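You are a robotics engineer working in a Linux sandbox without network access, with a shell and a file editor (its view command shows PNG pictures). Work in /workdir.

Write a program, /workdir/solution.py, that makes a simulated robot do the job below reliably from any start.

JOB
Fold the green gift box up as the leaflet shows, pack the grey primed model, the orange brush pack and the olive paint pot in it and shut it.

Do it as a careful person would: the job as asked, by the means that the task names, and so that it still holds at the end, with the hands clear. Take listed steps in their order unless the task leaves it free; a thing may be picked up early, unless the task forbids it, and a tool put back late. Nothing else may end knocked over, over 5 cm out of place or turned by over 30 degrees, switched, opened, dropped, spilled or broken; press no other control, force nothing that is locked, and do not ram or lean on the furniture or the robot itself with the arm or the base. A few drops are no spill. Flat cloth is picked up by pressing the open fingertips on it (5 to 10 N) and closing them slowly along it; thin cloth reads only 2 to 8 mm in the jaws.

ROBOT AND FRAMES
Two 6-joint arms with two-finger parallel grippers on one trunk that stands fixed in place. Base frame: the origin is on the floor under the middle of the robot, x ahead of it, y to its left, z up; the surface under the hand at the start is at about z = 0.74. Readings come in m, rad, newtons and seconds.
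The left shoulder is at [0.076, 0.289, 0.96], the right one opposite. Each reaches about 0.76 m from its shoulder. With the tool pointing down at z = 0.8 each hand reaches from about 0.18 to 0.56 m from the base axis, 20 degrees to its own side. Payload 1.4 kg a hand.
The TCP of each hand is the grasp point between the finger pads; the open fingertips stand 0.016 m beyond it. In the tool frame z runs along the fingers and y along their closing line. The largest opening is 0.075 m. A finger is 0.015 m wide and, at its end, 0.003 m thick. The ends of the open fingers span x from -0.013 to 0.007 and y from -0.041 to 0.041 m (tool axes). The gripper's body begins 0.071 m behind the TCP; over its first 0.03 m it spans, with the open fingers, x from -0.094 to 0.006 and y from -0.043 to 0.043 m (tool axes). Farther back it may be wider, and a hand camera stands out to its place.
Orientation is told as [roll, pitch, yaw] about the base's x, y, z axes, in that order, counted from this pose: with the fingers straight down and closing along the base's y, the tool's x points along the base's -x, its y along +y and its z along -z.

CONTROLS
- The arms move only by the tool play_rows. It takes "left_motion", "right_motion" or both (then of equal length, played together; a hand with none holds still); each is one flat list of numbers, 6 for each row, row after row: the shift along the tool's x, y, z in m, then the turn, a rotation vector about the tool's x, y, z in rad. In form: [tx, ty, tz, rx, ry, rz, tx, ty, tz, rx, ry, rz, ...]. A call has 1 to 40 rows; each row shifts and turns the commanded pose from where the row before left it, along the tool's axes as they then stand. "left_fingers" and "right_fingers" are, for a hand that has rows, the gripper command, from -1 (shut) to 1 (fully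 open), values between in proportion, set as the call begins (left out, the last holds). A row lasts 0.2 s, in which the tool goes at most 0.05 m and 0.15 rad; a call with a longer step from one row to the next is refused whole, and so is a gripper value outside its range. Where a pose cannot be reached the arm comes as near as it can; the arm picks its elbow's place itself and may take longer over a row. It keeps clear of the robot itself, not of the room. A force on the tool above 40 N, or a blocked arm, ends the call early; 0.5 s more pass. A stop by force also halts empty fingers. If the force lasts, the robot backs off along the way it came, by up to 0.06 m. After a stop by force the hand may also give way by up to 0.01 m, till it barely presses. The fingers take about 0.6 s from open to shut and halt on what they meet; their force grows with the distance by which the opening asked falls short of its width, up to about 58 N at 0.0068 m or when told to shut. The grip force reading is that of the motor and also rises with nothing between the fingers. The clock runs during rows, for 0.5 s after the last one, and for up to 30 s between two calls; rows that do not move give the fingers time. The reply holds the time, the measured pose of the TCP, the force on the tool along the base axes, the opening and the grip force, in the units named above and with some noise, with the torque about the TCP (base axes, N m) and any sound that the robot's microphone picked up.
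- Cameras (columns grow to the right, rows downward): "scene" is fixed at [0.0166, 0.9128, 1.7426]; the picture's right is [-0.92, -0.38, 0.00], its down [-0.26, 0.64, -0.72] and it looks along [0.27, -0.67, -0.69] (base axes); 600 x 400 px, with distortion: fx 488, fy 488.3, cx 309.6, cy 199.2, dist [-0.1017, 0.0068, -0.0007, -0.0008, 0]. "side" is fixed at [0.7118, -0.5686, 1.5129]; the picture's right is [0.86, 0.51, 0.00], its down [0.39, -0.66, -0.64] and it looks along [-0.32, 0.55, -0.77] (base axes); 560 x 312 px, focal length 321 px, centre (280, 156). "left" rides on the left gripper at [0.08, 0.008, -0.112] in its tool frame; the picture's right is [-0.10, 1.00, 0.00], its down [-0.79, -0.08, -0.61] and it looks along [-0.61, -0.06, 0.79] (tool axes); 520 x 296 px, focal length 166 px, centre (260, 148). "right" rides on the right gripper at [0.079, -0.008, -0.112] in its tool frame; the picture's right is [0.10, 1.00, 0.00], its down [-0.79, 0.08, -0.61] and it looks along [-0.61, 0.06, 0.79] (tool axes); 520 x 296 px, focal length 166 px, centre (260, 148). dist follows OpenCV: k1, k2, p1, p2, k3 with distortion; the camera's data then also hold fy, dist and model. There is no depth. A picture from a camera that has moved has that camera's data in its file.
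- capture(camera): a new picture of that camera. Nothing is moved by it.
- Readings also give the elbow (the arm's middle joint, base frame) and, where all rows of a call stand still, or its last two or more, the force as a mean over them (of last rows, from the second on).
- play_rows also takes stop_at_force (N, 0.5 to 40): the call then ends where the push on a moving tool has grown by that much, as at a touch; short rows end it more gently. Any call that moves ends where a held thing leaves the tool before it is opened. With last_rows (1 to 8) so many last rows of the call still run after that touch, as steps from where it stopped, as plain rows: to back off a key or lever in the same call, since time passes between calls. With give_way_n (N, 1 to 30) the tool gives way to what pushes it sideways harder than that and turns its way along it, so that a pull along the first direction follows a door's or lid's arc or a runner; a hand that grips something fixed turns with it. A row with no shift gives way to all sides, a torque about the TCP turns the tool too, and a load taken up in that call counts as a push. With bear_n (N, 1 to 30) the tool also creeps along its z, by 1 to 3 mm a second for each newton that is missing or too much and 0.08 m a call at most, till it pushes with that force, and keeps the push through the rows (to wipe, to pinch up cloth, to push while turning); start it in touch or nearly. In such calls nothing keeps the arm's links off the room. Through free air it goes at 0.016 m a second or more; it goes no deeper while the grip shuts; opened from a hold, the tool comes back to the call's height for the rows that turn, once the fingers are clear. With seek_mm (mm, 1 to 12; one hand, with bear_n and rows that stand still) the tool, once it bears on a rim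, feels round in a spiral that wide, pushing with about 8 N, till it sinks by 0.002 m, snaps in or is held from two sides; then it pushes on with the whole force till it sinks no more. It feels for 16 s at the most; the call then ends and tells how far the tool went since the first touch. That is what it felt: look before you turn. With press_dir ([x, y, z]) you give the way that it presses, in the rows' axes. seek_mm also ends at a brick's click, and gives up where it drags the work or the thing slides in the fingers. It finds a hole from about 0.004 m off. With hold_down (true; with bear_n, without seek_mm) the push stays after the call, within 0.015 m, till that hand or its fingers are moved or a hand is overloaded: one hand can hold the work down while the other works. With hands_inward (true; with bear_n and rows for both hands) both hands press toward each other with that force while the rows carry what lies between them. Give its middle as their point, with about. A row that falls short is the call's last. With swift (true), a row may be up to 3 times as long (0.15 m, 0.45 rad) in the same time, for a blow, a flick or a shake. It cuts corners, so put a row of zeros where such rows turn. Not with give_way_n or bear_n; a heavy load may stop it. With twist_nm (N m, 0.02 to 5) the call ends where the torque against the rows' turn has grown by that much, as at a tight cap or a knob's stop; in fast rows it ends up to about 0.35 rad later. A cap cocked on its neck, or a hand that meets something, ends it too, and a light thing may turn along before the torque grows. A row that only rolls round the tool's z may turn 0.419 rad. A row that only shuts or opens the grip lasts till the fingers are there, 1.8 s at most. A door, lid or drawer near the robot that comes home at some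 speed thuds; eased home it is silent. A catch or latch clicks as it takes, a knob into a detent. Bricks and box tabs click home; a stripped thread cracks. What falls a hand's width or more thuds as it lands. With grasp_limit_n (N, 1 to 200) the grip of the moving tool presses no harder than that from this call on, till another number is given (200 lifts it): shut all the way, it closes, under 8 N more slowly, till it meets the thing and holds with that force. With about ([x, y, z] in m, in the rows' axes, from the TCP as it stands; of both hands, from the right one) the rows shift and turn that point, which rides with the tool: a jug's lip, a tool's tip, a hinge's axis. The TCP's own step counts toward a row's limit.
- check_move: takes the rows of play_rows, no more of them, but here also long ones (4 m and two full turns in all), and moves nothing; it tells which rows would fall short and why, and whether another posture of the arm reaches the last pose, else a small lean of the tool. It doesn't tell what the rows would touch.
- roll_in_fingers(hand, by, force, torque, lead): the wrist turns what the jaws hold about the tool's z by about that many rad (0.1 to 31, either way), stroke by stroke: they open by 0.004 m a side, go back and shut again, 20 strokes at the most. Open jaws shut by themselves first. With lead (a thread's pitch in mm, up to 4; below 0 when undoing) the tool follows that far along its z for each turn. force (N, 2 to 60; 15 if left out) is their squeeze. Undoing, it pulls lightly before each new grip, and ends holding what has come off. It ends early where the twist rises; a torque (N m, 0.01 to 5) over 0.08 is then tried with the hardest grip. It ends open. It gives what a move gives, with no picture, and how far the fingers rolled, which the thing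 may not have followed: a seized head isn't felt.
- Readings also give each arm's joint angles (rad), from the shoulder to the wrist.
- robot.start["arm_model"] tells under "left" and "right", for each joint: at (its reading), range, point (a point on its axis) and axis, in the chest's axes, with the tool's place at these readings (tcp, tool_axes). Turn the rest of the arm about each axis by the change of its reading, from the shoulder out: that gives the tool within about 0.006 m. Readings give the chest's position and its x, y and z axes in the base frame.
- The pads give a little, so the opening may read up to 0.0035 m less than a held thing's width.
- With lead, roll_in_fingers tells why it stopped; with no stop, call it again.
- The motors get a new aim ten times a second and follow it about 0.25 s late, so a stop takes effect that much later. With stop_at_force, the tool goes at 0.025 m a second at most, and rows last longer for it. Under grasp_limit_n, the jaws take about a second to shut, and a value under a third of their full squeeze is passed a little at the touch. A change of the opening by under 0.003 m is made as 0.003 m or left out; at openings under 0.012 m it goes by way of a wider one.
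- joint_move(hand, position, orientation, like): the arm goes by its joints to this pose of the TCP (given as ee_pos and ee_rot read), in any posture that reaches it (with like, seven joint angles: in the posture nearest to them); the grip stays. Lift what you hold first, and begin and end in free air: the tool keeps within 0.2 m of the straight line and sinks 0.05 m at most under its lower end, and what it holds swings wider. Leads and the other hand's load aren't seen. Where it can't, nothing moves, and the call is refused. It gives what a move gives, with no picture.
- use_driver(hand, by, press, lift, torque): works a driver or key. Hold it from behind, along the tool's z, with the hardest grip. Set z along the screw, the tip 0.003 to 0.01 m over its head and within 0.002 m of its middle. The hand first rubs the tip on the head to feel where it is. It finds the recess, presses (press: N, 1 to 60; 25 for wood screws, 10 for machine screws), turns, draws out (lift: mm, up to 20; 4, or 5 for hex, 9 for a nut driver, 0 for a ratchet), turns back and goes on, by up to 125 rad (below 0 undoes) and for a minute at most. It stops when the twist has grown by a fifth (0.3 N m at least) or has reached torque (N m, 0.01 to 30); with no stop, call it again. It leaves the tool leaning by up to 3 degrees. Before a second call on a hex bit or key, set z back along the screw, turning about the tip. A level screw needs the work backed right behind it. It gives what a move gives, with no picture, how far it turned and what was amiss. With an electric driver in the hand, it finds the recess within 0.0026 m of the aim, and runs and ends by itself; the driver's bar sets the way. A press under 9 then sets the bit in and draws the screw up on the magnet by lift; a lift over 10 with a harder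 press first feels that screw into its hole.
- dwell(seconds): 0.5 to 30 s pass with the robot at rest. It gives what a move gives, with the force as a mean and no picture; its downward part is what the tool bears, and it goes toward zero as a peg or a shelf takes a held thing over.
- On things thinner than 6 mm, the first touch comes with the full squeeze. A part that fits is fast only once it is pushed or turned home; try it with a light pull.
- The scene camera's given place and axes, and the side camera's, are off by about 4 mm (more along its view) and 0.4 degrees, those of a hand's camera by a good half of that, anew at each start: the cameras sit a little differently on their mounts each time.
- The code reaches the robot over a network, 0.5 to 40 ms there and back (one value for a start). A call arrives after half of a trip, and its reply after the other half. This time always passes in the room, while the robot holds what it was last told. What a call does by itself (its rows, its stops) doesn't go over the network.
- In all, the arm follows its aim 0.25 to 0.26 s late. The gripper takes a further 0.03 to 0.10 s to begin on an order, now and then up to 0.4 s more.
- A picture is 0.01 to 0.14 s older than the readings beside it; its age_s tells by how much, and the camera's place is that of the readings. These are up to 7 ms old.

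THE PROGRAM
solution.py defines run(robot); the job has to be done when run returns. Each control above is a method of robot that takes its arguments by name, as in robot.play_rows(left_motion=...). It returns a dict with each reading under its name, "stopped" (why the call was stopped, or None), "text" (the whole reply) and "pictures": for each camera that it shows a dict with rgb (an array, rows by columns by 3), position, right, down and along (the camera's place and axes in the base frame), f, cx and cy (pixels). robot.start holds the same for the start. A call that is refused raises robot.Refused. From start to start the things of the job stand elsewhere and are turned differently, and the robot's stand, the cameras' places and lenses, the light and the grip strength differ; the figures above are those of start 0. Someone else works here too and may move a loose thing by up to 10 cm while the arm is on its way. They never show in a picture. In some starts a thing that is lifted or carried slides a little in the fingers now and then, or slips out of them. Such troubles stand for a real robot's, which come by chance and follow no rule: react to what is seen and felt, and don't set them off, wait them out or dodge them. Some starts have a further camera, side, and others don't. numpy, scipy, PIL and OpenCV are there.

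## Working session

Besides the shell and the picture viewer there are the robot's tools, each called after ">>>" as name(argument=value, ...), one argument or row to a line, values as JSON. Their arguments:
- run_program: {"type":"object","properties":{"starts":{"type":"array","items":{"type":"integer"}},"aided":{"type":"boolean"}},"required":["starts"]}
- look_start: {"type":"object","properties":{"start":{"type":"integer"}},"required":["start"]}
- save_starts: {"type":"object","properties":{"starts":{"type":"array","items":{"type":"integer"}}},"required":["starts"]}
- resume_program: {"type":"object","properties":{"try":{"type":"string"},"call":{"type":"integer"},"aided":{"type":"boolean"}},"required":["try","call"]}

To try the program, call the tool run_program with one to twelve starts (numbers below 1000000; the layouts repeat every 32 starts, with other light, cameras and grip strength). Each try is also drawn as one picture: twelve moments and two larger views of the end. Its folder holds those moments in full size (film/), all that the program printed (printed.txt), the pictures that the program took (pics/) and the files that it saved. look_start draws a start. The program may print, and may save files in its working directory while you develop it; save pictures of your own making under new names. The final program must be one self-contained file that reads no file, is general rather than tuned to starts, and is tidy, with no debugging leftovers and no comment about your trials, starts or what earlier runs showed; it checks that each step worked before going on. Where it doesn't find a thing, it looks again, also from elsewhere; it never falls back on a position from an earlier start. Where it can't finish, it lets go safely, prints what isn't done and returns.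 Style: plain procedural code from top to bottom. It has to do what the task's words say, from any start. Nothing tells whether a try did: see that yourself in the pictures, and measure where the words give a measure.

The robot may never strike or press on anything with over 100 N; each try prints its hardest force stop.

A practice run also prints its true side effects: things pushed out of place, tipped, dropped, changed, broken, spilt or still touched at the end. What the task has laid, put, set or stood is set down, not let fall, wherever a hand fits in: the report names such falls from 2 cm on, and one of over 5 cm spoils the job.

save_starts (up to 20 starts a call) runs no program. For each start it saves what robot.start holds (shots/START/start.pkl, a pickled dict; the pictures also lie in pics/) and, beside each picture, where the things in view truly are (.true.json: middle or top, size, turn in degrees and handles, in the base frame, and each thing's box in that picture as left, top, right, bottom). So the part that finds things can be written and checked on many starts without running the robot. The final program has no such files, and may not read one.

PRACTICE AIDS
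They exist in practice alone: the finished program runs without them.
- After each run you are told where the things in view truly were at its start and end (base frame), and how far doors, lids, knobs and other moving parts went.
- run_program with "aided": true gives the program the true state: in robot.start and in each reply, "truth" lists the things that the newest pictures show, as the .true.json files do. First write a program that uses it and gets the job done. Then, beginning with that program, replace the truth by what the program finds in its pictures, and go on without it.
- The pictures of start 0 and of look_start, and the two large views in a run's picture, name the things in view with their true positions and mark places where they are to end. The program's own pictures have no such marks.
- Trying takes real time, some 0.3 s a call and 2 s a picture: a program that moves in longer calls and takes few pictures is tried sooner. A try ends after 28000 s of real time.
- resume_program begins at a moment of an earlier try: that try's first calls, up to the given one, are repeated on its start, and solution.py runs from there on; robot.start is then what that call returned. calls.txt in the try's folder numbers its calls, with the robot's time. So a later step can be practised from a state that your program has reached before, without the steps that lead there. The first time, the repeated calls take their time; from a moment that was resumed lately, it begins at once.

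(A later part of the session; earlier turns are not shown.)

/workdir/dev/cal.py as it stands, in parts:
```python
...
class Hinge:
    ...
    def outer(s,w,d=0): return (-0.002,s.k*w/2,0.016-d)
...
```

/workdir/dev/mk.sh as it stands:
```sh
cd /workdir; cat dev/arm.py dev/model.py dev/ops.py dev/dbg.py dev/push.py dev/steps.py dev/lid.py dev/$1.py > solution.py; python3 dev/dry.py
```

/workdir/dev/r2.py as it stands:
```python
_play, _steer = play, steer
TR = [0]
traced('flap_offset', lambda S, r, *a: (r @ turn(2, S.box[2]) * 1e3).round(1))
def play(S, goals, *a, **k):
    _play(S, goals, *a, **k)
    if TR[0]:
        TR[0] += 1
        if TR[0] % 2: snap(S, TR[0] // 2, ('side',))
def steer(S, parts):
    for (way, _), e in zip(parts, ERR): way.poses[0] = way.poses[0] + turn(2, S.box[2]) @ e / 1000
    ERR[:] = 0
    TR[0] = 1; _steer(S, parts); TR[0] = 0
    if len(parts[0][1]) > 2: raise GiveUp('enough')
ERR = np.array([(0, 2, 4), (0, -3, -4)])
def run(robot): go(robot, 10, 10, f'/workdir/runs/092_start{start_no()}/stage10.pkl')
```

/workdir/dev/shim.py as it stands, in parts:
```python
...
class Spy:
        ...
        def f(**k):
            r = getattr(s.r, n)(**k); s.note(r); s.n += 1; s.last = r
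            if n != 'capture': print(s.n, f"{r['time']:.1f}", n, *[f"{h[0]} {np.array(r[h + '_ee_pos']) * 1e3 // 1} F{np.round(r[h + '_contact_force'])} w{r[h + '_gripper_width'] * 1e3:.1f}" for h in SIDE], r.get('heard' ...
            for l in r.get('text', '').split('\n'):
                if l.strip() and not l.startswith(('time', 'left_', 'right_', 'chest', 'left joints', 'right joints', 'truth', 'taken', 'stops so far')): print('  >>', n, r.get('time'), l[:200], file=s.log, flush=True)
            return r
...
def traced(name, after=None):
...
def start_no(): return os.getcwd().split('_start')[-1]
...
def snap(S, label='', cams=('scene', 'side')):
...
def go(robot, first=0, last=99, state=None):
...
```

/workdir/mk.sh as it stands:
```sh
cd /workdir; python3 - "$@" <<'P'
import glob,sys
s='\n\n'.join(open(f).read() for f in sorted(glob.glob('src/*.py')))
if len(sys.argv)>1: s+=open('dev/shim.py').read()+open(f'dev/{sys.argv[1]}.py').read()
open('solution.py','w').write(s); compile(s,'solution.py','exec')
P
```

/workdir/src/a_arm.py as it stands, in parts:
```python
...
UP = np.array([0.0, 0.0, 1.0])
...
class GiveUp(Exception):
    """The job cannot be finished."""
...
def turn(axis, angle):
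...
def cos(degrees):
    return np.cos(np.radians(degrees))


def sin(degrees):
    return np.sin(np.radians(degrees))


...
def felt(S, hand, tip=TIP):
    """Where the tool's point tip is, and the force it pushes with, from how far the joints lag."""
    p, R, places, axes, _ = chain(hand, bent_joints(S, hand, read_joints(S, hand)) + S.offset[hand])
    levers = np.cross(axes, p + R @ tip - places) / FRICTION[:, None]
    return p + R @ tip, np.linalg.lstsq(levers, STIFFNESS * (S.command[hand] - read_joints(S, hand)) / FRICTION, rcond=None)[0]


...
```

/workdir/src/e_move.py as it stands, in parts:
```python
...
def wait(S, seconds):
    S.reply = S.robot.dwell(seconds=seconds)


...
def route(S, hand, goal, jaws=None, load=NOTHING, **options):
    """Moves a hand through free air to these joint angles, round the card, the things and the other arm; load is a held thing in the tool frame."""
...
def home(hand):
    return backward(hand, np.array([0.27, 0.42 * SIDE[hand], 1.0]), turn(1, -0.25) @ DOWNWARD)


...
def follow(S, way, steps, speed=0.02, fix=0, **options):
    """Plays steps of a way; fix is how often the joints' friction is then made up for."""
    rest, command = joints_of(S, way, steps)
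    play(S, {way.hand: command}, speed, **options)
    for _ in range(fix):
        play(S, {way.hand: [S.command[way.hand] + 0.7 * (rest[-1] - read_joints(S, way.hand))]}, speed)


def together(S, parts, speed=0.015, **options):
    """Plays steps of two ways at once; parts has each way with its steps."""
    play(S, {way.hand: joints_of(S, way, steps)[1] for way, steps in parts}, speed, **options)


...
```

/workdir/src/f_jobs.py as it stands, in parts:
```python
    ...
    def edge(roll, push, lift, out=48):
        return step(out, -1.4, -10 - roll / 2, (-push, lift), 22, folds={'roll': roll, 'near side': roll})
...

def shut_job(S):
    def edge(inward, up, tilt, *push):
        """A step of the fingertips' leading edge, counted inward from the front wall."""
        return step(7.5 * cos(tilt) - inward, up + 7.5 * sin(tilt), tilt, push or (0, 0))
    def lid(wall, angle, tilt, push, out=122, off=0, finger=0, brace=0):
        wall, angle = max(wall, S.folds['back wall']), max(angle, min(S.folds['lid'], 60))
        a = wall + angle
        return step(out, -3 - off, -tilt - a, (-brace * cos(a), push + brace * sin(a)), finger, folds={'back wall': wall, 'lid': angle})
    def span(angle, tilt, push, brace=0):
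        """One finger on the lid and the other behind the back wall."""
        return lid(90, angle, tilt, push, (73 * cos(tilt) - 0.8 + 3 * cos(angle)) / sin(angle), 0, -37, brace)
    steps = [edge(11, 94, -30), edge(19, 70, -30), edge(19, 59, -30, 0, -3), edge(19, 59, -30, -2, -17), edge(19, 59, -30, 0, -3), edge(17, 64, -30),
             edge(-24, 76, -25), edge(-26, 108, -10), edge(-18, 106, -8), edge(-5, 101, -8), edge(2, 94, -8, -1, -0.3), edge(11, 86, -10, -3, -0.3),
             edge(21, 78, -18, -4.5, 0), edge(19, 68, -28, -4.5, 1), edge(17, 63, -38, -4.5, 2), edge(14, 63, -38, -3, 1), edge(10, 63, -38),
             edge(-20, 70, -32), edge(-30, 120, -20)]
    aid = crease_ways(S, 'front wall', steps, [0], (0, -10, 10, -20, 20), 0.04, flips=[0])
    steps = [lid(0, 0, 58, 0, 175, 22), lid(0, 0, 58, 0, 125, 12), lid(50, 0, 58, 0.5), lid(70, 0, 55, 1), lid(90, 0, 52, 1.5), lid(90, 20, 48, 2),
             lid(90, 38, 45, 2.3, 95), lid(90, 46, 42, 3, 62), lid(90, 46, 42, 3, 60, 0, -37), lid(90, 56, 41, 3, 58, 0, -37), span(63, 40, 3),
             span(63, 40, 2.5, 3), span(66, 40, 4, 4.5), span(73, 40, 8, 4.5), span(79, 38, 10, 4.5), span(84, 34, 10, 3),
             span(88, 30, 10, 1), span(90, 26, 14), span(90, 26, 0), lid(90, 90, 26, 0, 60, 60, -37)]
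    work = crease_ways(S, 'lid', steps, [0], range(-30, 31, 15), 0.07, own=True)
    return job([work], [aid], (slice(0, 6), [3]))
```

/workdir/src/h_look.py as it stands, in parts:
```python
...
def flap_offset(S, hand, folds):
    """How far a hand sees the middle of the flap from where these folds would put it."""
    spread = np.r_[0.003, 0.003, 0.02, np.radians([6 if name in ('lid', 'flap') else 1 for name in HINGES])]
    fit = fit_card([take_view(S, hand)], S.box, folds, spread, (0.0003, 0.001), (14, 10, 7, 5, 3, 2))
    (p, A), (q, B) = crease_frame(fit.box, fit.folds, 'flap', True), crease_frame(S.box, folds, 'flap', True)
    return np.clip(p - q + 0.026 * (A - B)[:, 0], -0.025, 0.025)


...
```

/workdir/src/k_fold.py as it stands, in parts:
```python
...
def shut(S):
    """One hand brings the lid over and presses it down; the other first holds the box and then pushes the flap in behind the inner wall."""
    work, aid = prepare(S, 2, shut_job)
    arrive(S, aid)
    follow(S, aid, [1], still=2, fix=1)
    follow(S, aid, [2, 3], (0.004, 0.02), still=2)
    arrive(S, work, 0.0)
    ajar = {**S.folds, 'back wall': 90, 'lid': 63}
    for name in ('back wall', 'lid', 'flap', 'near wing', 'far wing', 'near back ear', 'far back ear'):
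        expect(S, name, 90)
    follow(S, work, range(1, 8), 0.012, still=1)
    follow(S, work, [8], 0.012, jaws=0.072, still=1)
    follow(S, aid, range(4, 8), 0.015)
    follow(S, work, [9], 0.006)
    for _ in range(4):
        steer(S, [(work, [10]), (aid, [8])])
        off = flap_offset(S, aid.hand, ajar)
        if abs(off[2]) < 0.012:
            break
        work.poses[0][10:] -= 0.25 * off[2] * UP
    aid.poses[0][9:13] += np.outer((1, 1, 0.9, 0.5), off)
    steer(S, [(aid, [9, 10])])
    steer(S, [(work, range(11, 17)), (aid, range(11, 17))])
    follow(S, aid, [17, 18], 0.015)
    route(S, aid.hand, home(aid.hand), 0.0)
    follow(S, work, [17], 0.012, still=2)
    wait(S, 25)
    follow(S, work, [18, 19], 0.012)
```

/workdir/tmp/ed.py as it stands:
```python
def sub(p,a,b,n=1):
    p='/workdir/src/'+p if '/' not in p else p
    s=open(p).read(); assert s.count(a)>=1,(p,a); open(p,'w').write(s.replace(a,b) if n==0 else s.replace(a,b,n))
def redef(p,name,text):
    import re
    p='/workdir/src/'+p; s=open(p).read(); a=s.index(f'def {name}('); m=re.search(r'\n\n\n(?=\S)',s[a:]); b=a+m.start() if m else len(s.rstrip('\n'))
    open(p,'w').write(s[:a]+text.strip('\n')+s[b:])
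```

```bash
cd /workdir; cat > tmp/e.py <<'E'
exec(open('/workdir/tmp/ed.py').read())
sub('f_jobs.py','''    def lid(wall, angle, tilt, push, out=122''','''    def on_flap(angle, tilt, *push):
        return edge(153.2 - 142.8 * sin(AJAR) + 35 * cos(AJAR + angle + 90), 50.4 + 142.8 * cos(AJAR) + 35 * cos(AJAR + angle), tilt, *push)
    def lid(wall, angle, tilt, push, out=122''')
sub('f_jobs.py','''def shut_job(S):''','''AJAR = 58


def shut_job(S):''')
sub('f_jobs.py','''edge(-24, 76, -25), edge(-26, 108, -10), edge(-18, 106, -8), edge(-5, 101, -8), edge(2, 94, -8, -1, -0.3), edge(11, 86, -10, -3, -0.3),
             edge(21, 78''','''edge(-24, 76, -25), edge(-22, 116, -10), edge(-12, 117, -8), on_flap(46, -8), on_flap(64, -8, -1, -0.3),
             on_flap(80, -8, -2, -0.5), on_flap(96, -10, -3, -0.3), on_flap(112, -12, -4, 0), edge(21, 78''')
sub('f_jobs.py','35 * cos(AJAR + angle + 90)','35 * cos(AJAR + angle + 90) - 1.4')
sub('f_jobs.py','''lid(90, 56, 41, 3, 58, 0, -37), span(63, 40, 3),
             span(63, 40, 2.5, 3), span(66''','''lid(90, 53, 41, 3, 60, 0, -37), span(AJAR, 40, 3),
             span(AJAR, 40, 1.5, 1.5), span(AJAR, 40, 0.5, 3), span(AJAR + 1, 40, 1.5, 4), span(66''')
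sub('k_fold.py',"'lid': 63}","'lid': AJAR}")
sub('k_fold.py','''        if abs(off[2]) < 0.012:
            break
        work.poses[0][10:] -= 0.25 * off[2] * UP
    aid.poses[0][9:13] += np.outer((1, 1, 0.9, 0.5), off)
    steer(S, [(aid, [9, 10])])
    steer(S, [(work, range(11, 17)), (aid, range(11, 17))])
    follow(S, aid, [17, 18], 0.015)
    route(S, aid.hand, home(aid.hand), 0.0)
    follow(S, work, [17], 0.012, still=2)
    wait(S, 25)
    follow(S, work, [18, 19], 0.012)''','''        if abs(off[2]) < 0.009:
            break
        work.poses[0][10:] -= 0.25 * off[2] * UP
    aid.poses[0][9:15] += np.outer((1, 1, 1, 1, 0.9, 0.5), off)
    steer(S, [(aid, [9, 10])])
    steer(S, [(work, range(11, 19)), (aid, range(11, 19))])
    follow(S, aid, [19, 20], 0.015)
    route(S, aid.hand, home(aid.hand), 0.0)
    follow(S, work, [19], 0.012, still=2)
    wait(S, 25)
    follow(S, work, [20, 21], 0.012)''')
E
python3 tmp/e.py; sed -i 's/^ERR = .*/ERR = np.array([(0, -2, -4), (0, 2, 2)])/' dev/r2.py; ./mk.sh r2; python3 -c "
import numpy as np
c=lambda a:np.cos(np.radians(a));s=lambda a:np.sin(np.radians(a))
for a in (46,64,80,96,112): print(a,153.2-142.8*s(58)+35*c(58+a+90)-1.4,50.4+142.8*c(58)+35*c(58+a))"
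```

```text
46 -3.261618550797516 117.60520458651328
64 1.017048503387445 107.5252966843395
80 7.279160646302325 100.06240204079288
96 15.35574173124464 94.61467931203082
112 24.621045650519797 91.60419957707438
```

>>> resume_program(
  try="092_start11",
  call=628,
  aided=true,
)

```text
start 11: the program ran to its end; ended at 1367 s after 64 calls; force stops 0; side effects: gift lid is still touched; picture: runs/104_start11/film.png
truly, at the start (base frame, m): green gift box middle [0.366, 0.139, 0.741], turned 11.0 degrees; grey primed model middle [0.558, -0.133, 0.757], turned -138.0 degrees; green gift box inside top [0.366, 0.14, 0.743], turned 11.0 degrees; orange brush pack middle [0.289, -0.173, 0.75], turned -138.0 degrees; olive paint pot middle [0.384, -0.155, 0.756], turned 176.0 degrees; green gift box left side middle [0.252, 0.116, 0.741], turned to 0.0 degrees (shut 90.0, open 0.0); green gift box front wall middle [0.386, 0.039, 0.741], turned to -0.0 degrees (shut 90.0, open 0.0); green gift box left front ear middle [0.272, 0.016, 0.741], turned to -0.0 degrees (shut 90.0, open 0.0); green gift box wall top middle [0.391, 0.012, 0.741], turned to -0.0 degrees (shut 90.0, open 0.0); green gift box back wall middle [0.347, 0.238, 0.741], turned to -0.0 degrees (shut 90.0, open 0.0); green gift box left back ear middle [0.233, 0.215, 0.741], turned to 0.0 degrees (shut 90.0, open 0.0); green gift box inner wall middle [0.397, -0.015, 0.741], turned to 0.0 degrees (shut 90.0, open 0.0); green gift box right side middle [0.48, 0.161, 0.741], turned to 0.0 degrees (shut 90.0, open 0.0); green gift box right front ear middle [0.5, 0.061, 0.741], turned to -0.0 degrees (shut 90.0, open 0.0); green gift box right back ear middle [0.461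, 0.26, 0.741], turned to 0.0 degrees (shut 90.0, open 0.0); green gift box lid middle [0.328, 0.332, 0.741], turned to 0.0 degrees (shut 90.0, open 0.0)
truly, at the end (base frame, m): green gift box middle [0.413, 0.031, 0.741], turned 14.0 degrees; grey primed model middle [0.412, 0.065, 0.76], turned -76.0 degrees; green gift box inside top [0.413, 0.033, 0.743], turned 14.0 degrees; orange brush pack middle [0.4, 0.001, 0.753], turned -167.0 degrees; olive paint pot middle [0.474, 0.023, 0.759], turned -108.0 degrees; green gift box back wall middle [0.395, 0.105, 0.766], turned to 90.5 degrees (shut 90.0, open 0.0); green gift box wall top middle [0.431, -0.04, 0.79], turned to 93.0 degrees (shut 90.0, open 0.0); green gift box front wall middle [0.432, -0.044, 0.766], turned to 89.4 degrees (shut 90.0, open 0.0); green gift box inner wall middle [0.43, -0.037, 0.766], turned to 86.2 degrees (shut 90.0, open 0.0); green gift box lid middle [0.412, 0.035, 0.787], turned to 92.2 degrees (shut 90.0, open 0.0); green gift box lid flap middle [0.429, -0.033, 0.764], turned to 89.4 degrees (shut 90.0, open 0.0); green gift box right back ear middle [0.458, 0.118, 0.766], turned to 90.0 degrees (shut 90.0, open 0.0); green gift box left back ear middle [0.333, 0.086, 0.766], turned to 90.0 degrees (shut 90.0, open 0.0); green gift box right lid wing middle [0.498, 0.055, 0.768], turned to 88.5 degrees (shut 90.0, open 0.0); green gift box left lid wing middle [0.328, 0.012, 0.768], turned to 88.0 degrees (shut 90.0, open 0.0); green gift box right side middle [0.502, 0.053, 0.766], turned to 89.7 degrees (shut 90.0, open 0.0)
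truly, parts that move: green gift box left side turns from 90 (shut) to 0 (open) degrees: 0 at the start, 0 to 90.2 on the way, 90.2 at the end; green gift box front wall turns from 90 (shut) to 0 (open) degrees: -0 at the start, -0 to 90.5 on the way, 89.4 at the end; green gift box left front ear turns from 90 (shut) to 0 (open) degrees: -0 at the start, -0 to -0 on the way, -0 at the end; green gift box wall top turns from 90 (shut) to 0 (open) degrees: -0 at the start, -0 to 93 on the way, 93 at the end; green gift box back wall turns from 90 (shut) to 0 (open) degrees: -0 at the start, -0 to 90.5 on the way, 90.5 at the end; green gift box left back ear turns from 90 (shut) to 0 (open) degrees: 0 at the start, 0 to 90 on the way, 90 at the end; green gift box inner wall turns from 90 (shut) to 0 (open) degrees: 0 at the start, 0 to 103.2 on the way, 86.2 at the end; green gift box right side turns from 90 (shut) to 0 (open) degrees: 0 at the start, 0 to 89.7 on the way, 89.7 at the end
gave up shut_box enough box 0.416 0.044 17 off [ 3.3 13.4  3.5] NB=90 FB=90 BW=90 LID=90 NW=90 FWi=90 FL=90
```

```bash
cd /workdir; cat > tmp/lg.sh <<'E'
# compact trace of the newest run
d=$(ls -d /workdir/runs/${1:-*}* | tail -1); grep -v 'stops so far' $d/log.txt | tail -${2:-14} | sed -E 's/ NW[0-9]+ FWi[0-9]+ NB[0-9]+ FB[0-9]+//; s/ box 0\.[0-9]+ (0\.[0-9]+) 0\.7[0-9]+ [0-9]+/ \1/; s/\[ *-?[0-9]+ +/[/g; s/f\[ *-?[0-9.]+ +/f[/g; s/  +/ /g' | cut -c1-150
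E
sh tmp/lg.sh 104 16
```

```text
1341s flap_offset [ -0. -8.7 -10.3]
1343s 1 0.029 BW90 LID62 FL60 l [49 61] f[-1.7 -2.7] r [-94 121] f[-0.1 -0.7]
1343s flap_offset [ -0.1 -9.6 -11.6]
1345s 1 0.028 BW90 LID60 FL60 l [50 63] f[-2. -1.8] r [-94 119] f[-0. -0. ]
1345s flap_offset [-0.1 -8.8 -6.7]
1347s 1 0.028 BW90 LID60 FL60 l [50 63] f[-2. -1.8] r [-94 112] f[0.1 -0.2]
1349s 2 0.028 BW90 LID60 FL60 l [50 63] f[-2. -1.8] r [-87 104] f[0.3 -0.6]
1351s 1 0.028 BW90 LID60 FL75 l [48 65] f[-2.6 -0.4] r [-81 97] f[0.7 -0.8]
1353s 2 0.028 BW90 LID58 FL94 l [48 66] f[-3.6 0.2] r [-74 92] f[1.8 -1.4]
1355s 3 0.027 BW90 LID57 FL112 l [47 67] f[-5.2 -1.7] r [-64 88] f[2.9 -0.8]
1357s 4 0.024 BW90 LID58 FL121 l [43 63] f[-7. -6.5] r [-63 76] f[2.2 0. ]
1360s 5 0.024 BW86 LID78 FL127 l [44 48] f[-4.3 -9.1] r [-67 65] f[3.7 1.4]
1362s 6 0.024 BW86 LID81 FL128 l [44 45] f[-3.4 -12.1] r [-68 58] f[5.1 2.7]
1364s 7 0.031 BW89 LID94 FL88 l [52 33] f[-1.4 -9.1] r [-58 67] f[-0.9 0.7]
1367s 8 0.031 BW90 LID92 FL89 l [52 35] f[-1.8 -10.9] r [-77 57] f[-0.3 0.6]
1367s !! GiveUp enough ['shut:1819', 'steer:2026']
```

```bash
cd /workdir; cat > tmp/e.py <<'E'
exec(open('/workdir/tmp/ed.py').read())
sub('f_jobs.py','span(AJAR, 40, 0.5, 3), span(AJAR + 1, 40, 1.5, 4), span(66, 40, 4, 4.5), span(73, 40, 8, 4.5), span(79, 38, 10, 4.5), span(84, 34, 10, 3),','span(AJAR, 40, 1, 2.5), span(AJAR + 1, 40, 2, 3), span(66, 40, 5, 3), span(73, 40, 8, 3), span(79, 38, 10, 3), span(84, 34, 10, 2),')
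sub('f_jobs.py','on_flap(112, -12, -4, 0), edge(21, 78, -18, -4.5, 0), edge(19, 68, -28, -4.5, 1), edge(17, 63, -38, -4.5, 2), edge(14, 63, -38, -3, 1)','on_flap(108, -14, -3.5, 0), edge(20, 79, -22, -3.5, 0), edge(18, 68, -30, -4, 1), edge(16, 63, -38, -4, 2), edge(14, 63, -38, -3, 1)')
E
python3 tmp/e.py; sed -i 's/^ERR = .*/ERR = np.array([(0, 2, 4), (0, -3, -4)])/' dev/r2.py; ./mk.sh r2
```

```text
(no output)
```

>>> resume_program(
  try="092_start11",
  call=628,
  aided=true,
)

```text
start 11: the program ran to its end; ended at 1364 s after 60 calls; force stops 0; side effects: gift front is still touched; gift lid is still touched; gift flap is still touched; picture: runs/105_start11/film.png
truly, at the start (base frame, m): green gift box middle [0.366, 0.139, 0.741], turned 11.0 degrees; grey primed model middle [0.558, -0.133, 0.757], turned -138.0 degrees; green gift box inside top [0.366, 0.14, 0.743], turned 11.0 degrees; orange brush pack middle [0.289, -0.173, 0.75], turned -138.0 degrees; olive paint pot middle [0.384, -0.155, 0.756], turned 176.0 degrees; green gift box left side middle [0.252, 0.116, 0.741], turned to 0.0 degrees (shut 90.0, open 0.0); green gift box front wall middle [0.386, 0.039, 0.741], turned to -0.0 degrees (shut 90.0, open 0.0); green gift box left front ear middle [0.272, 0.016, 0.741], turned to -0.0 degrees (shut 90.0, open 0.0); green gift box wall top middle [0.391, 0.012, 0.741], turned to -0.0 degrees (shut 90.0, open 0.0); green gift box back wall middle [0.347, 0.238, 0.741], turned to -0.0 degrees (shut 90.0, open 0.0); green gift box left back ear middle [0.233, 0.215, 0.741], turned to 0.0 degrees (shut 90.0, open 0.0); green gift box inner wall middle [0.397, -0.015, 0.741], turned to 0.0 degrees (shut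 90.0, open 0.0); green gift box right side middle [0.48, 0.161, 0.741], turned to 0.0 degrees (shut 90.0, open 0.0); green gift box right front ear middle [0.5, 0.061, 0.741], turned to -0.0 degrees (shut 90.0, open 0.0); green gift box right back ear middle [0.461, 0.26, 0.741], turned to 0.0 degrees (shut 90.0, open 0.0); green gift box lid middle [0.328, 0.332, 0.741], turned to 0.0 degrees (shut 90.0, open 0.0)
truly, at the end (base frame, m): green gift box middle [0.419, 0.027, 0.741], turned 14.0 degrees; grey primed model middle [0.418, 0.059, 0.76], turned -76.0 degrees; orange brush pack middle [0.406, -0.005, 0.753], turned -166.0 degrees; olive paint pot middle [0.48, 0.018, 0.759], turned -107.0 degrees; green gift box wall top middle [0.437, -0.044, 0.79], turned to 92.4 degrees (shut 90.0, open 0.0); green gift box lid flap middle [0.435, -0.036, 0.812], turned to 93.7 degrees (shut 90.0, open 0.0); green gift box front wall middle [0.438, -0.047, 0.766], turned to 89.4 degrees (shut 90.0, open 0.0); green gift box back wall middle [0.4, 0.101, 0.766], turned to 90.6 degrees (shut 90.0, open 0.0); green gift box inner wall middle [0.436, -0.041, 0.766], turned to 86.7 degrees (shut 90.0, open 0.0); green gift box lid middle [0.417, 0.034, 0.811], turned to 72.8 degrees (shut 90.0, open 0.0); green gift box right back ear middle [0.463, 0.114, 0.766], turned to 90.6 degrees (shut 90.0, open 0.0); green gift box left back ear middle [0.339, 0.082, 0.766], turned to 90.8 degrees (shut 90.0, open 0.0); green gift box right lid wing middle [0.504, 0.048, 0.794], turned to 89.0 degrees (shut 90.0, open 0.0); green gift box left lid wing middle [0.335, 0.004, 0.794], turned to 88.6 degrees (shut 90.0, open 0.0); green gift box right side middle [0.508, 0.05, 0.766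], turned to 89.6 degrees (shut 90.0, open 0.0); green gift box left side middle [0.331, 0.004, 0.766], turned to 90.2 degrees (shut 90.0, open 0.0)
truly, parts that move: green gift box left side turns from 90 (shut) to 0 (open) degrees: 0 at the start, 0 to 90.2 on the way, 90.2 at the end; green gift box front wall turns from 90 (shut) to 0 (open) degrees: -0 at the start, -0 to 90.5 on the way, 89.4 at the end; green gift box left front ear turns from 90 (shut) to 0 (open) degrees: -0 at the start, -0 to -0 on the way, -0 at the end; green gift box wall top turns from 90 (shut) to 0 (open) degrees: -0 at the start, -0 to 92.4 on the way, 92.4 at the end; green gift box back wall turns from 90 (shut) to 0 (open) degrees: -0 at the start, -0 to 90.6 on the way, 90.6 at the end; green gift box left back ear turns from 90 (shut) to 0 (open) degrees: 0 at the start, 0 to 90.8 on the way, 90.8 at the end; green gift box inner wall turns from 90 (shut) to 0 (open) degrees: 0 at the start, 0 to 103.1 on the way, 86.7 at the end; green gift box right side turns from 90 (shut) to 0 (open) degrees: 0 at the start, 0 to 89.6 on the way, 89.6 at the end
gave up shut_box enough box 0.417 0.045 18 off [-2.4 18.3  3.5] NB=90 FB=90 BW=90 LID=90(73) NW=90 FWi=90 FL=90(94)
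```

```bash
cd /workdir; sh tmp/lg.sh 105 16
```

```text
1311s prepare l2:0.80 r0:0.80
1341s 1 0.029 BW90 LID53 FL60 l [54 68] f[-1.9 -3.1] r [-99 113] f[-0.4 0.2]
1341s flap_offset [-0.2 -0.2 10.8]
1343s 1 0.029 BW90 LID56 FL60 l [52 65] f[-2.2 -3. ] r [-99 115] f[0. -0.3]
1343s flap_offset [ 0.1 -4.2 3.2]
1345s 1 0.029 BW90 LID56 FL60 l [52 65] f[-2.2 -3. ] r [-95 118] f[0.3 -0.4]
1347s 2 0.029 BW90 LID56 FL62 l [52 65] f[-2.2 -3. ] r [-87 110] f[0.5 -1.4]
1349s 1 0.029 BW90 LID57 FL78 l [50 66] f[-0.8 -0.9] r [-81 101] f[0.7 -1.5]
1351s 2 0.029 BW89 LID58 FL92 l [50 67] f[-1.3 -0.7] r [-73 94] f[1.4 -0.7]
1353s 3 0.029 BW88 LID59 FL102 l [50 67] f[-2.6 -2.4] r [-67 89] f[1.6 -0.1]
1355s 4 0.032 BW85 LID74 FL94 l [53 54] f[-2.9 -4.4] r [-68 77] f[2. -0.7]
1358s 5 0.034 BW86 LID78 FL88 l [54 48] f[-5. -9.2] r [-69 67] f[3.5 -1.6]
1360s 6 0.034 BW86 LID77 FL88 l [53 48] f[-8.3 -17.7] r [-70 60] f[4.3 -1.3]
1362s 7 0.034 BW91 LID73 FL94 l [49 51] f[-10.3 -25. ] r [-74 51] f[3.2 -0.5]
1364s 8 0.027 BW91 LID73 FL94 l [42 53] f[-10. -31.2] r [-83 48] f[2.3 -0.3]
1364s !! GiveUp enough ['shut:1819', 'steer:2026']
```

```bash
cd /workdir; cat > tmp/e.py <<'E'
exec(open('/workdir/tmp/ed.py').read())
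sub('f_jobs.py','span(AJAR + 1, 40, 2, 3), span(66, 40, 5, 3), span(73, 40, 8, 3), span(79, 38, 10, 3), span(84, 34, 10, 2),','span(AJAR + 1, 40, 1.5, 3.5), span(65, 40, 4, 4), span(73, 40, 7, 4), span(80, 38, 10, 4), span(85, 34, 10, 2),')
sub('f_jobs.py','on_flap(108, -14, -3.5, 0), edge(20, 79, -22, -3.5, 0), edge(18, 68, -30, -4, 1), edge(16, 63, -38, -4, 2), edge(14, 63, -38, -3, 1)','on_flap(110, -14, -3.5, 0), edge(22, 81, -22, -4, 0), edge(21, 69, -30, -4.5, 1), edge(18, 63, -38, -4.5, 2), edge(13, 63, -38, -3, 1)')
sub('h_look.py','''    """How far a hand sees the middle of the flap from where these folds would put it."""''','''    """How far a hand sees the middle of the flap above where these folds would put it."""''')
sub('h_look.py','return np.clip(p - q + 0.026 * (A - B)[:, 0], -0.025, 0.025)','return np.clip((p - q + 0.026 * (A - B)[:, 0])[2], -0.025, 0.025)')
sub('k_fold.py','''        if abs(off[2]) < 0.009:
            break
        work.poses[0][10:] -= 0.25 * off[2] * UP
    aid.poses[0][9:15] += np.outer((1, 1, 1, 1, 0.9, 0.5), off)
    steer(S, [(aid, [9, 10])])
    steer(S, [(work, range(11, 19)), (aid, range(11, 19))])
''','''        if abs(off) < 0.009:
            break
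        work.poses[0][10:] -= 0.25 * off * UP
    inward = turn(2, S.box[2])[:, 1]
    aid.poses[0][9:15] += off * (np.outer((1, 1, 1, 1, 1, 0.5), UP) + np.outer((0.6, 0.6, 0.6, 0.3, 0, 0), inward))
    steer(S, [(aid, [9, 10])])
    steer(S, [(work, range(11, 14)), (aid, range(11, 14))])
    for _ in range(3):
        before = work.extra.copy(), aid.extra.copy()
        steer(S, [(work, range(14, 18)), (aid, range(14, 18))])
        if felt(S, work.hand, work.poses[2][17])[0][2] < work.poses[0][17, 2] + 0.004:
            break
        work.extra, aid.extra = before
        aid.poses[0][13:18] += 0.005 * inward
        together(S, [(work, [13]), (aid, [16])], still=2)
        steer(S, [(work, [13]), (aid, [13])])
    steer(S, [(work, [18]), (aid, [18])])
''')
E
python3 tmp/e.py; cat > dev/r2.py <<'E'
_play, _steer = play, steer
TR = [0]
traced('flap_offset', lambda S, r, *a: round(r * 1e3, 1))
def play(S, goals, *a, **k):
    _play(S, goals, *a, **k)
    if TR[0]:
        TR[0] += 1
        if TR[0] % 2: snap(S, TR[1][TR[0] // 2 - 1], ('side',))
def steer(S, parts):
    for (way, _), e in zip(parts, ERR): way.poses[0] = way.poses[0] + turn(2, S.box[2]) @ e / 1000
    ERR[:] = 0
    TR[:] = 1, list(parts[0][1]); _steer(S, parts); TR[0] = 0
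    if list(parts[0][1]) == [18] and STOP: raise GiveUp('enough')
ERR = np.array([(0, 2, 4), (0, -3, -4)]); STOP = 1
def run(robot): go(robot, 10, 10, f'/workdir/runs/092_start{start_no()}/stage10.pkl')
E
./mk.sh r2
```

```text
(no output)
```

>>> resume_program(
  try="092_start11",
  call=628,
  aided=true,
)

```text
start 11: the program ran to its end; ended at 1365 s after 60 calls; force stops 0; side effects: gift lid is still touched; picture: runs/106_start11/film.png
truly, at the start (base frame, m): green gift box middle [0.366, 0.139, 0.741], turned 11.0 degrees; grey primed model middle [0.558, -0.133, 0.757], turned -138.0 degrees; green gift box inside top [0.366, 0.14, 0.743], turned 11.0 degrees; orange brush pack middle [0.289, -0.173, 0.75], turned -138.0 degrees; olive paint pot middle [0.384, -0.155, 0.756], turned 176.0 degrees; green gift box left side middle [0.252, 0.116, 0.741], turned to 0.0 degrees (shut 90.0, open 0.0); green gift box front wall middle [0.386, 0.039, 0.741], turned to -0.0 degrees (shut 90.0, open 0.0); green gift box left front ear middle [0.272, 0.016, 0.741], turned to -0.0 degrees (shut 90.0, open 0.0); green gift box wall top middle [0.391, 0.012, 0.741], turned to -0.0 degrees (shut 90.0, open 0.0); green gift box back wall middle [0.347, 0.238, 0.741], turned to -0.0 degrees (shut 90.0, open 0.0); green gift box left back ear middle [0.233, 0.215, 0.741], turned to 0.0 degrees (shut 90.0, open 0.0); green gift box inner wall middle [0.397, -0.015, 0.741], turned to 0.0 degrees (shut 90.0, open 0.0); green gift box right side middle [0.48, 0.161, 0.741], turned to 0.0 degrees (shut 90.0, open 0.0); green gift box right front ear middle [0.5, 0.061, 0.741], turned to -0.0 degrees (shut 90.0, open 0.0); green gift box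 right back ear middle [0.461, 0.26, 0.741], turned to 0.0 degrees (shut 90.0, open 0.0); green gift box lid middle [0.328, 0.332, 0.741], turned to 0.0 degrees (shut 90.0, open 0.0)
truly, at the end (base frame, m): green gift box middle [0.417, 0.035, 0.741], turned 15.0 degrees; grey primed model middle [0.416, 0.068, 0.76], turned -75.0 degrees; green gift box inside top [0.417, 0.037, 0.743], turned 15.0 degrees; orange brush pack middle [0.404, 0.004, 0.753], turned -166.0 degrees; olive paint pot middle [0.478, 0.027, 0.759], turned -107.0 degrees; green gift box wall top middle [0.436, -0.036, 0.79], turned to 92.6 degrees (shut 90.0, open 0.0); green gift box back wall middle [0.398, 0.109, 0.766], turned to 90.5 degrees (shut 90.0, open 0.0); green gift box front wall middle [0.437, -0.039, 0.766], turned to 89.4 degrees (shut 90.0, open 0.0); green gift box inner wall middle [0.435, -0.032, 0.766], turned to 86.6 degrees (shut 90.0, open 0.0); green gift box lid flap middle [0.434, -0.029, 0.764], turned to 88.2 degrees (shut 90.0, open 0.0); green gift box lid middle [0.416, 0.04, 0.787], turned to 92.0 degrees (shut 90.0, open 0.0); green gift box right back ear middle [0.461, 0.122, 0.766], turned to 90.0 degrees (shut 90.0, open 0.0); green gift box left back ear middle [0.337, 0.09, 0.766], turned to 90.0 degrees (shut 90.0, open 0.0); green gift box right lid wing middle [0.501, 0.06, 0.769], turned to 88.5 degrees (shut 90.0, open 0.0); green gift box left lid wing middle [0.332, 0.016, 0.769], turned to 88.0 degrees (shut 90.0, open 0.0); green gift box right side middle [0.506, 0.059, 0.766], turned to 89.7 degrees (shut 90.0, open 0.0)
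truly, parts that move: green gift box left side turns from 90 (shut) to 0 (open) degrees: 0 at the start, 0 to 90.2 on the way, 90.2 at the end; green gift box front wall turns from 90 (shut) to 0 (open) degrees: -0 at the start, -0 to 90.5 on the way, 89.4 at the end; green gift box left front ear turns from 90 (shut) to 0 (open) degrees: -0 at the start, -0 to -0 on the way, -0 at the end; green gift box wall top turns from 90 (shut) to 0 (open) degrees: -0 at the start, -0 to 92.6 on the way, 92.6 at the end; green gift box back wall turns from 90 (shut) to 0 (open) degrees: -0 at the start, -0 to 90.5 on the way, 90.5 at the end; green gift box left back ear turns from 90 (shut) to 0 (open) degrees: 0 at the start, 0 to 90 on the way, 90 at the end; green gift box inner wall turns from 90 (shut) to 0 (open) degrees: 0 at the start, 0 to 103.1 on the way, 86.6 at the end; green gift box right side turns from 90 (shut) to 0 (open) degrees: 0 at the start, 0 to 89.7 on the way, 89.7 at the end
gave up shut_box enough box 0.418 0.045 17 off [1.2 9.9 2.3] NB=90 FB=90 BW=90 LID=90 NW=90 FWi=90 FL=90
```

```bash
cd /workdir; sh tmp/lg.sh 106 16
```

```text
1311s prepare l2:0.80 r0:0.80
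1340s 10 0.030 BW90 LID54 FL60 l [54 68] f[-2.4 -3.7] r [-98 115] f[0.1 -0.6]
1340s flap_offset 9.8
1342s 10 0.030 BW90 LID56 FL60 l [53 66] f[-3. -3.9] r [-99 111] f[-0.1 0.1]
1342s flap_offset 3.8
1344s 9 0.030 BW90 LID56 FL60 l [53 66] f[-3. -3.8] r [-88 119] f[-0. -0.2]
1346s 10 0.030 BW90 LID57 FL65 l [53 64] f[-2.6 -3. ] r [-81 109] f[0.5 -0.6]
1349s 11 0.030 BW90 LID58 FL81 l [50 66] f[-1.4 -1. ] r [-75 102] f[1.2 -1.4]
1351s 12 0.030 BW89 LID58 FL96 l [50 67] f[-1.6 -0.5] r [-69 96] f[2.2 -1.5]
1353s 13 0.030 BW89 LID58 FL109 l [50 67] f[-3.5 -2. ] r [-62 91] f[2.3 -0.3]
1355s 14 0.030 BW90 LID62 FL114 l [49 61] f[-4.8 -5.9] r [-63 77] f[1.9 0.3]
1358s 15 0.034 BW86 LID82 FL92 l [54 44] f[-4. -7.2] r [-67 64] f[4.1 -0.2]
1360s 16 0.035 BW88 LID95 FL85 l [56 32] f[-0.9 -5.3] r [-60 61] f[-0.6 0.2]
1362s 17 0.035 BW88 LID95 FL85 l [57 33] f[-1.1 -6.3] r [-75 52] f[0. 0.2]
1365s 18 0.035 BW90 LID92 FL88 l [55 36] f[-2.3 -7.8] r [-84 48] f[-0.1 0.3]
1365s !! GiveUp enough ['shut:1830', 'steer:2037']
```

```bash
cd /workdir; sed -i 's/work.poses\[0\]\[17, 2\] + 0.004/work.poses[0][17, 2] + 0.002/' src/k_fold.py; sed -i 's/^ERR = .*/ERR = np.array([(0, -2, -4), (0, 2, 2)]); STOP = 0/' dev/r2.py; ./mk.sh r2
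```

```text
(no output)
```

>>> resume_program(
  try="092_start11",
  call=628,
  aided=true,
)

```text
start 11: the program ran to its end; ended at 1441 s after 101 calls; force stops 0; side effects: none; picture: runs/107_start11/film.png
truly, at the start (base frame, m): green gift box middle [0.366, 0.139, 0.741], turned 11.0 degrees; grey primed model middle [0.558, -0.133, 0.757], turned -138.0 degrees; green gift box inside top [0.366, 0.14, 0.743], turned 11.0 degrees; orange brush pack middle [0.289, -0.173, 0.75], turned -138.0 degrees; olive paint pot middle [0.384, -0.155, 0.756], turned 176.0 degrees; green gift box left side middle [0.252, 0.116, 0.741], turned to 0.0 degrees (shut 90.0, open 0.0); green gift box front wall middle [0.386, 0.039, 0.741], turned to -0.0 degrees (shut 90.0, open 0.0); green gift box left front ear middle [0.272, 0.016, 0.741], turned to -0.0 degrees (shut 90.0, open 0.0); green gift box wall top middle [0.391, 0.012, 0.741], turned to -0.0 degrees (shut 90.0, open 0.0); green gift box back wall middle [0.347, 0.238, 0.741], turned to -0.0 degrees (shut 90.0, open 0.0); green gift box left back ear middle [0.233, 0.215, 0.741], turned to 0.0 degrees (shut 90.0, open 0.0); green gift box inner wall middle [0.397, -0.015, 0.741], turned to 0.0 degrees (shut 90.0, open 0.0); green gift box right side middle [0.48, 0.161, 0.741], turned to 0.0 degrees (shut 90.0, open 0.0); green gift box right front ear middle [0.5, 0.061, 0.741], turned to -0.0 degrees (shut 90.0, open 0.0); green gift box right back ear middle [0.461, 0.26, 0.741], turned to 0.0 degrees (shut 90.0, open 0.0); green gift box lid middle [0.328, 0.332, 0.741], turned to 0.0 degrees (shut 90.0, open 0.0)
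truly, at the end (base frame, m): green gift box middle [0.417, 0.026, 0.741], turned 15.0 degrees; grey primed model middle [0.416, 0.061, 0.76], turned -75.0 degrees; green gift box inside top [0.417, 0.027, 0.743], turned 15.0 degrees; orange brush pack middle [0.404, -0.004, 0.753], turned -165.0 degrees; olive paint pot middle [0.479, 0.019, 0.759], turned -107.0 degrees; green gift box lid flap middle [0.408, 0.062, 0.908], turned to 87.9 degrees (shut 90.0, open 0.0); green gift box lid middle [0.396, 0.104, 0.848], turned to 57.6 degrees (shut 90.0, open 0.0); green gift box left lid wing middle [0.317, 0.064, 0.844], turned to 88.2 degrees (shut 90.0, open 0.0); green gift box right lid wing middle [0.486, 0.109, 0.844], turned to 88.3 degrees (shut 90.0, open 0.0); green gift box wall top middle [0.436, -0.045, 0.79], turned to 92.9 degrees (shut 90.0, open 0.0); green gift box back wall middle [0.394, 0.114, 0.761], turned to 52.8 degrees (shut 90.0, open 0.0); green gift box left back ear middle [0.337, 0.08, 0.766], turned to 89.2 degrees (shut 90.0, open 0.0); green gift box left side middle [0.329, 0.002, 0.766], turned to 90.2 degrees (shut 90.0, open 0.0); green gift box front wall middle [0.437, -0.048, 0.766], turned to 89.4 degrees (shut 90.0, open 0.0); green gift box right back ear middle [0.46, 0.114, 0.766], turned to 87.9 degrees (shut 90.0, open 0.0); green gift box right side middle [0.506, 0.05, 0.766], turned to 89.8 degrees (shut 90.0, open 0.0)
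truly, parts that move: green gift box left side turns from 90 (shut) to 0 (open) degrees: 0 at the start, 0 to 90.2 on the way, 90.2 at the end; green gift box front wall turns from 90 (shut) to 0 (open) degrees: -0 at the start, -0 to 90.5 on the way, 89.4 at the end; green gift box left front ear turns from 90 (shut) to 0 (open) degrees: -0 at the start, -0 to -0 on the way, -0 at the end; green gift box wall top turns from 90 (shut) to 0 (open) degrees: -0 at the start, -0 to 92.9 on the way, 92.9 at the end; green gift box back wall turns from 90 (shut) to 0 (open) degrees: -0 at the start, -0 to 90.5 on the way, 52.8 at the end; green gift box left back ear turns from 90 (shut) to 0 (open) degrees: 0 at the start, 0 to 90 on the way, 89.2 at the end; green gift box inner wall turns from 90 (shut) to 0 (open) degrees: 0 at the start, 0 to 103.2 on the way, 86.2 at the end; green gift box right side turns from 90 (shut) to 0 (open) degrees: 0 at the start, 0 to 89.8 on the way, 89.8 at the end
gave up shut_box could not shut the lid box 0.422 0.045 17 off [ 4.7 19.3  1.9] NB=84(89) FB=91(88) BW=93(53) LID=14(58) NW=120(88) FWi=91(88) FL=90
```

```bash
cd /workdir; sh tmp/lg.sh 107 14
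```

```text
1360s 17 0.023 BW90 LID82 FL133 l [39 42] f[-2.1 -21.3] r [-75 49] f[1.7 7.3]
1366s 13 0.020 BW86 LID61 FL137 l [42 66] f[-5.2 -4.8] r [-51 79] f[1.5 2.1]
1368s 14 0.018 BW87 LID62 FL144 l [39 63] f[-5.3 -10. ] r [-50 78] f[0.9 2.5]
1371s 15 0.018 BW85 LID72 FL143 l [38 54] f[-3.8 -14.7] r [-56 66] f[1.7 3.8]
1373s 16 0.018 BW86 LID78 FL143 l [37 48] f[-2.5 -18.8] r [-63 56] f[3.3 5.2]
1376s 17 0.018 BW86 LID81 FL139 l [38 46] f[-1.2 -20.6] r [-68 50] f[1.7 6.7]
1381s 13 0.019 BW86 LID59 FL138 l [43 67] f[-4.6 -7. ] r [-50 83] f[2.2 2.6]
1383s 14 0.019 BW86 LID62 FL143 l [40 64] f[-6.5 -12.4] r [-48 76] f[2.2 3.3]
1386s 15 0.019 BW85 LID71 FL144 l [39 55] f[-6.2 -17.8] r [-51 64] f[1.9 5.5]
1388s 16 0.019 BW85 LID75 FL147 l [37 51] f[-5.1 -22. ] r [-55 58] f[1.7 6.8]
1390s 17 0.019 BW88 LID78 FL141 l [36 49] f[-3. -23.3] r [-64 51] f[1.4 7.6]
1395s 13 0.024 BW88 LID59 FL136 l [46 65] f[-6.3 -9.7] r [-50 81] f[3.5 2.6]
1399s 18 0.026 BW88 LID95 FL104 l [45 34] f[-1.8 -18.1] r [-69 70] f[-0.2 0.1]
1442s look box 0.422 0.045 17 off [ 4.7 19.3 1.9] NB=84(89) FB=91(88) BW=93(53) LID=14(58) NW=120(88) FWi=91(88) FL=90
```

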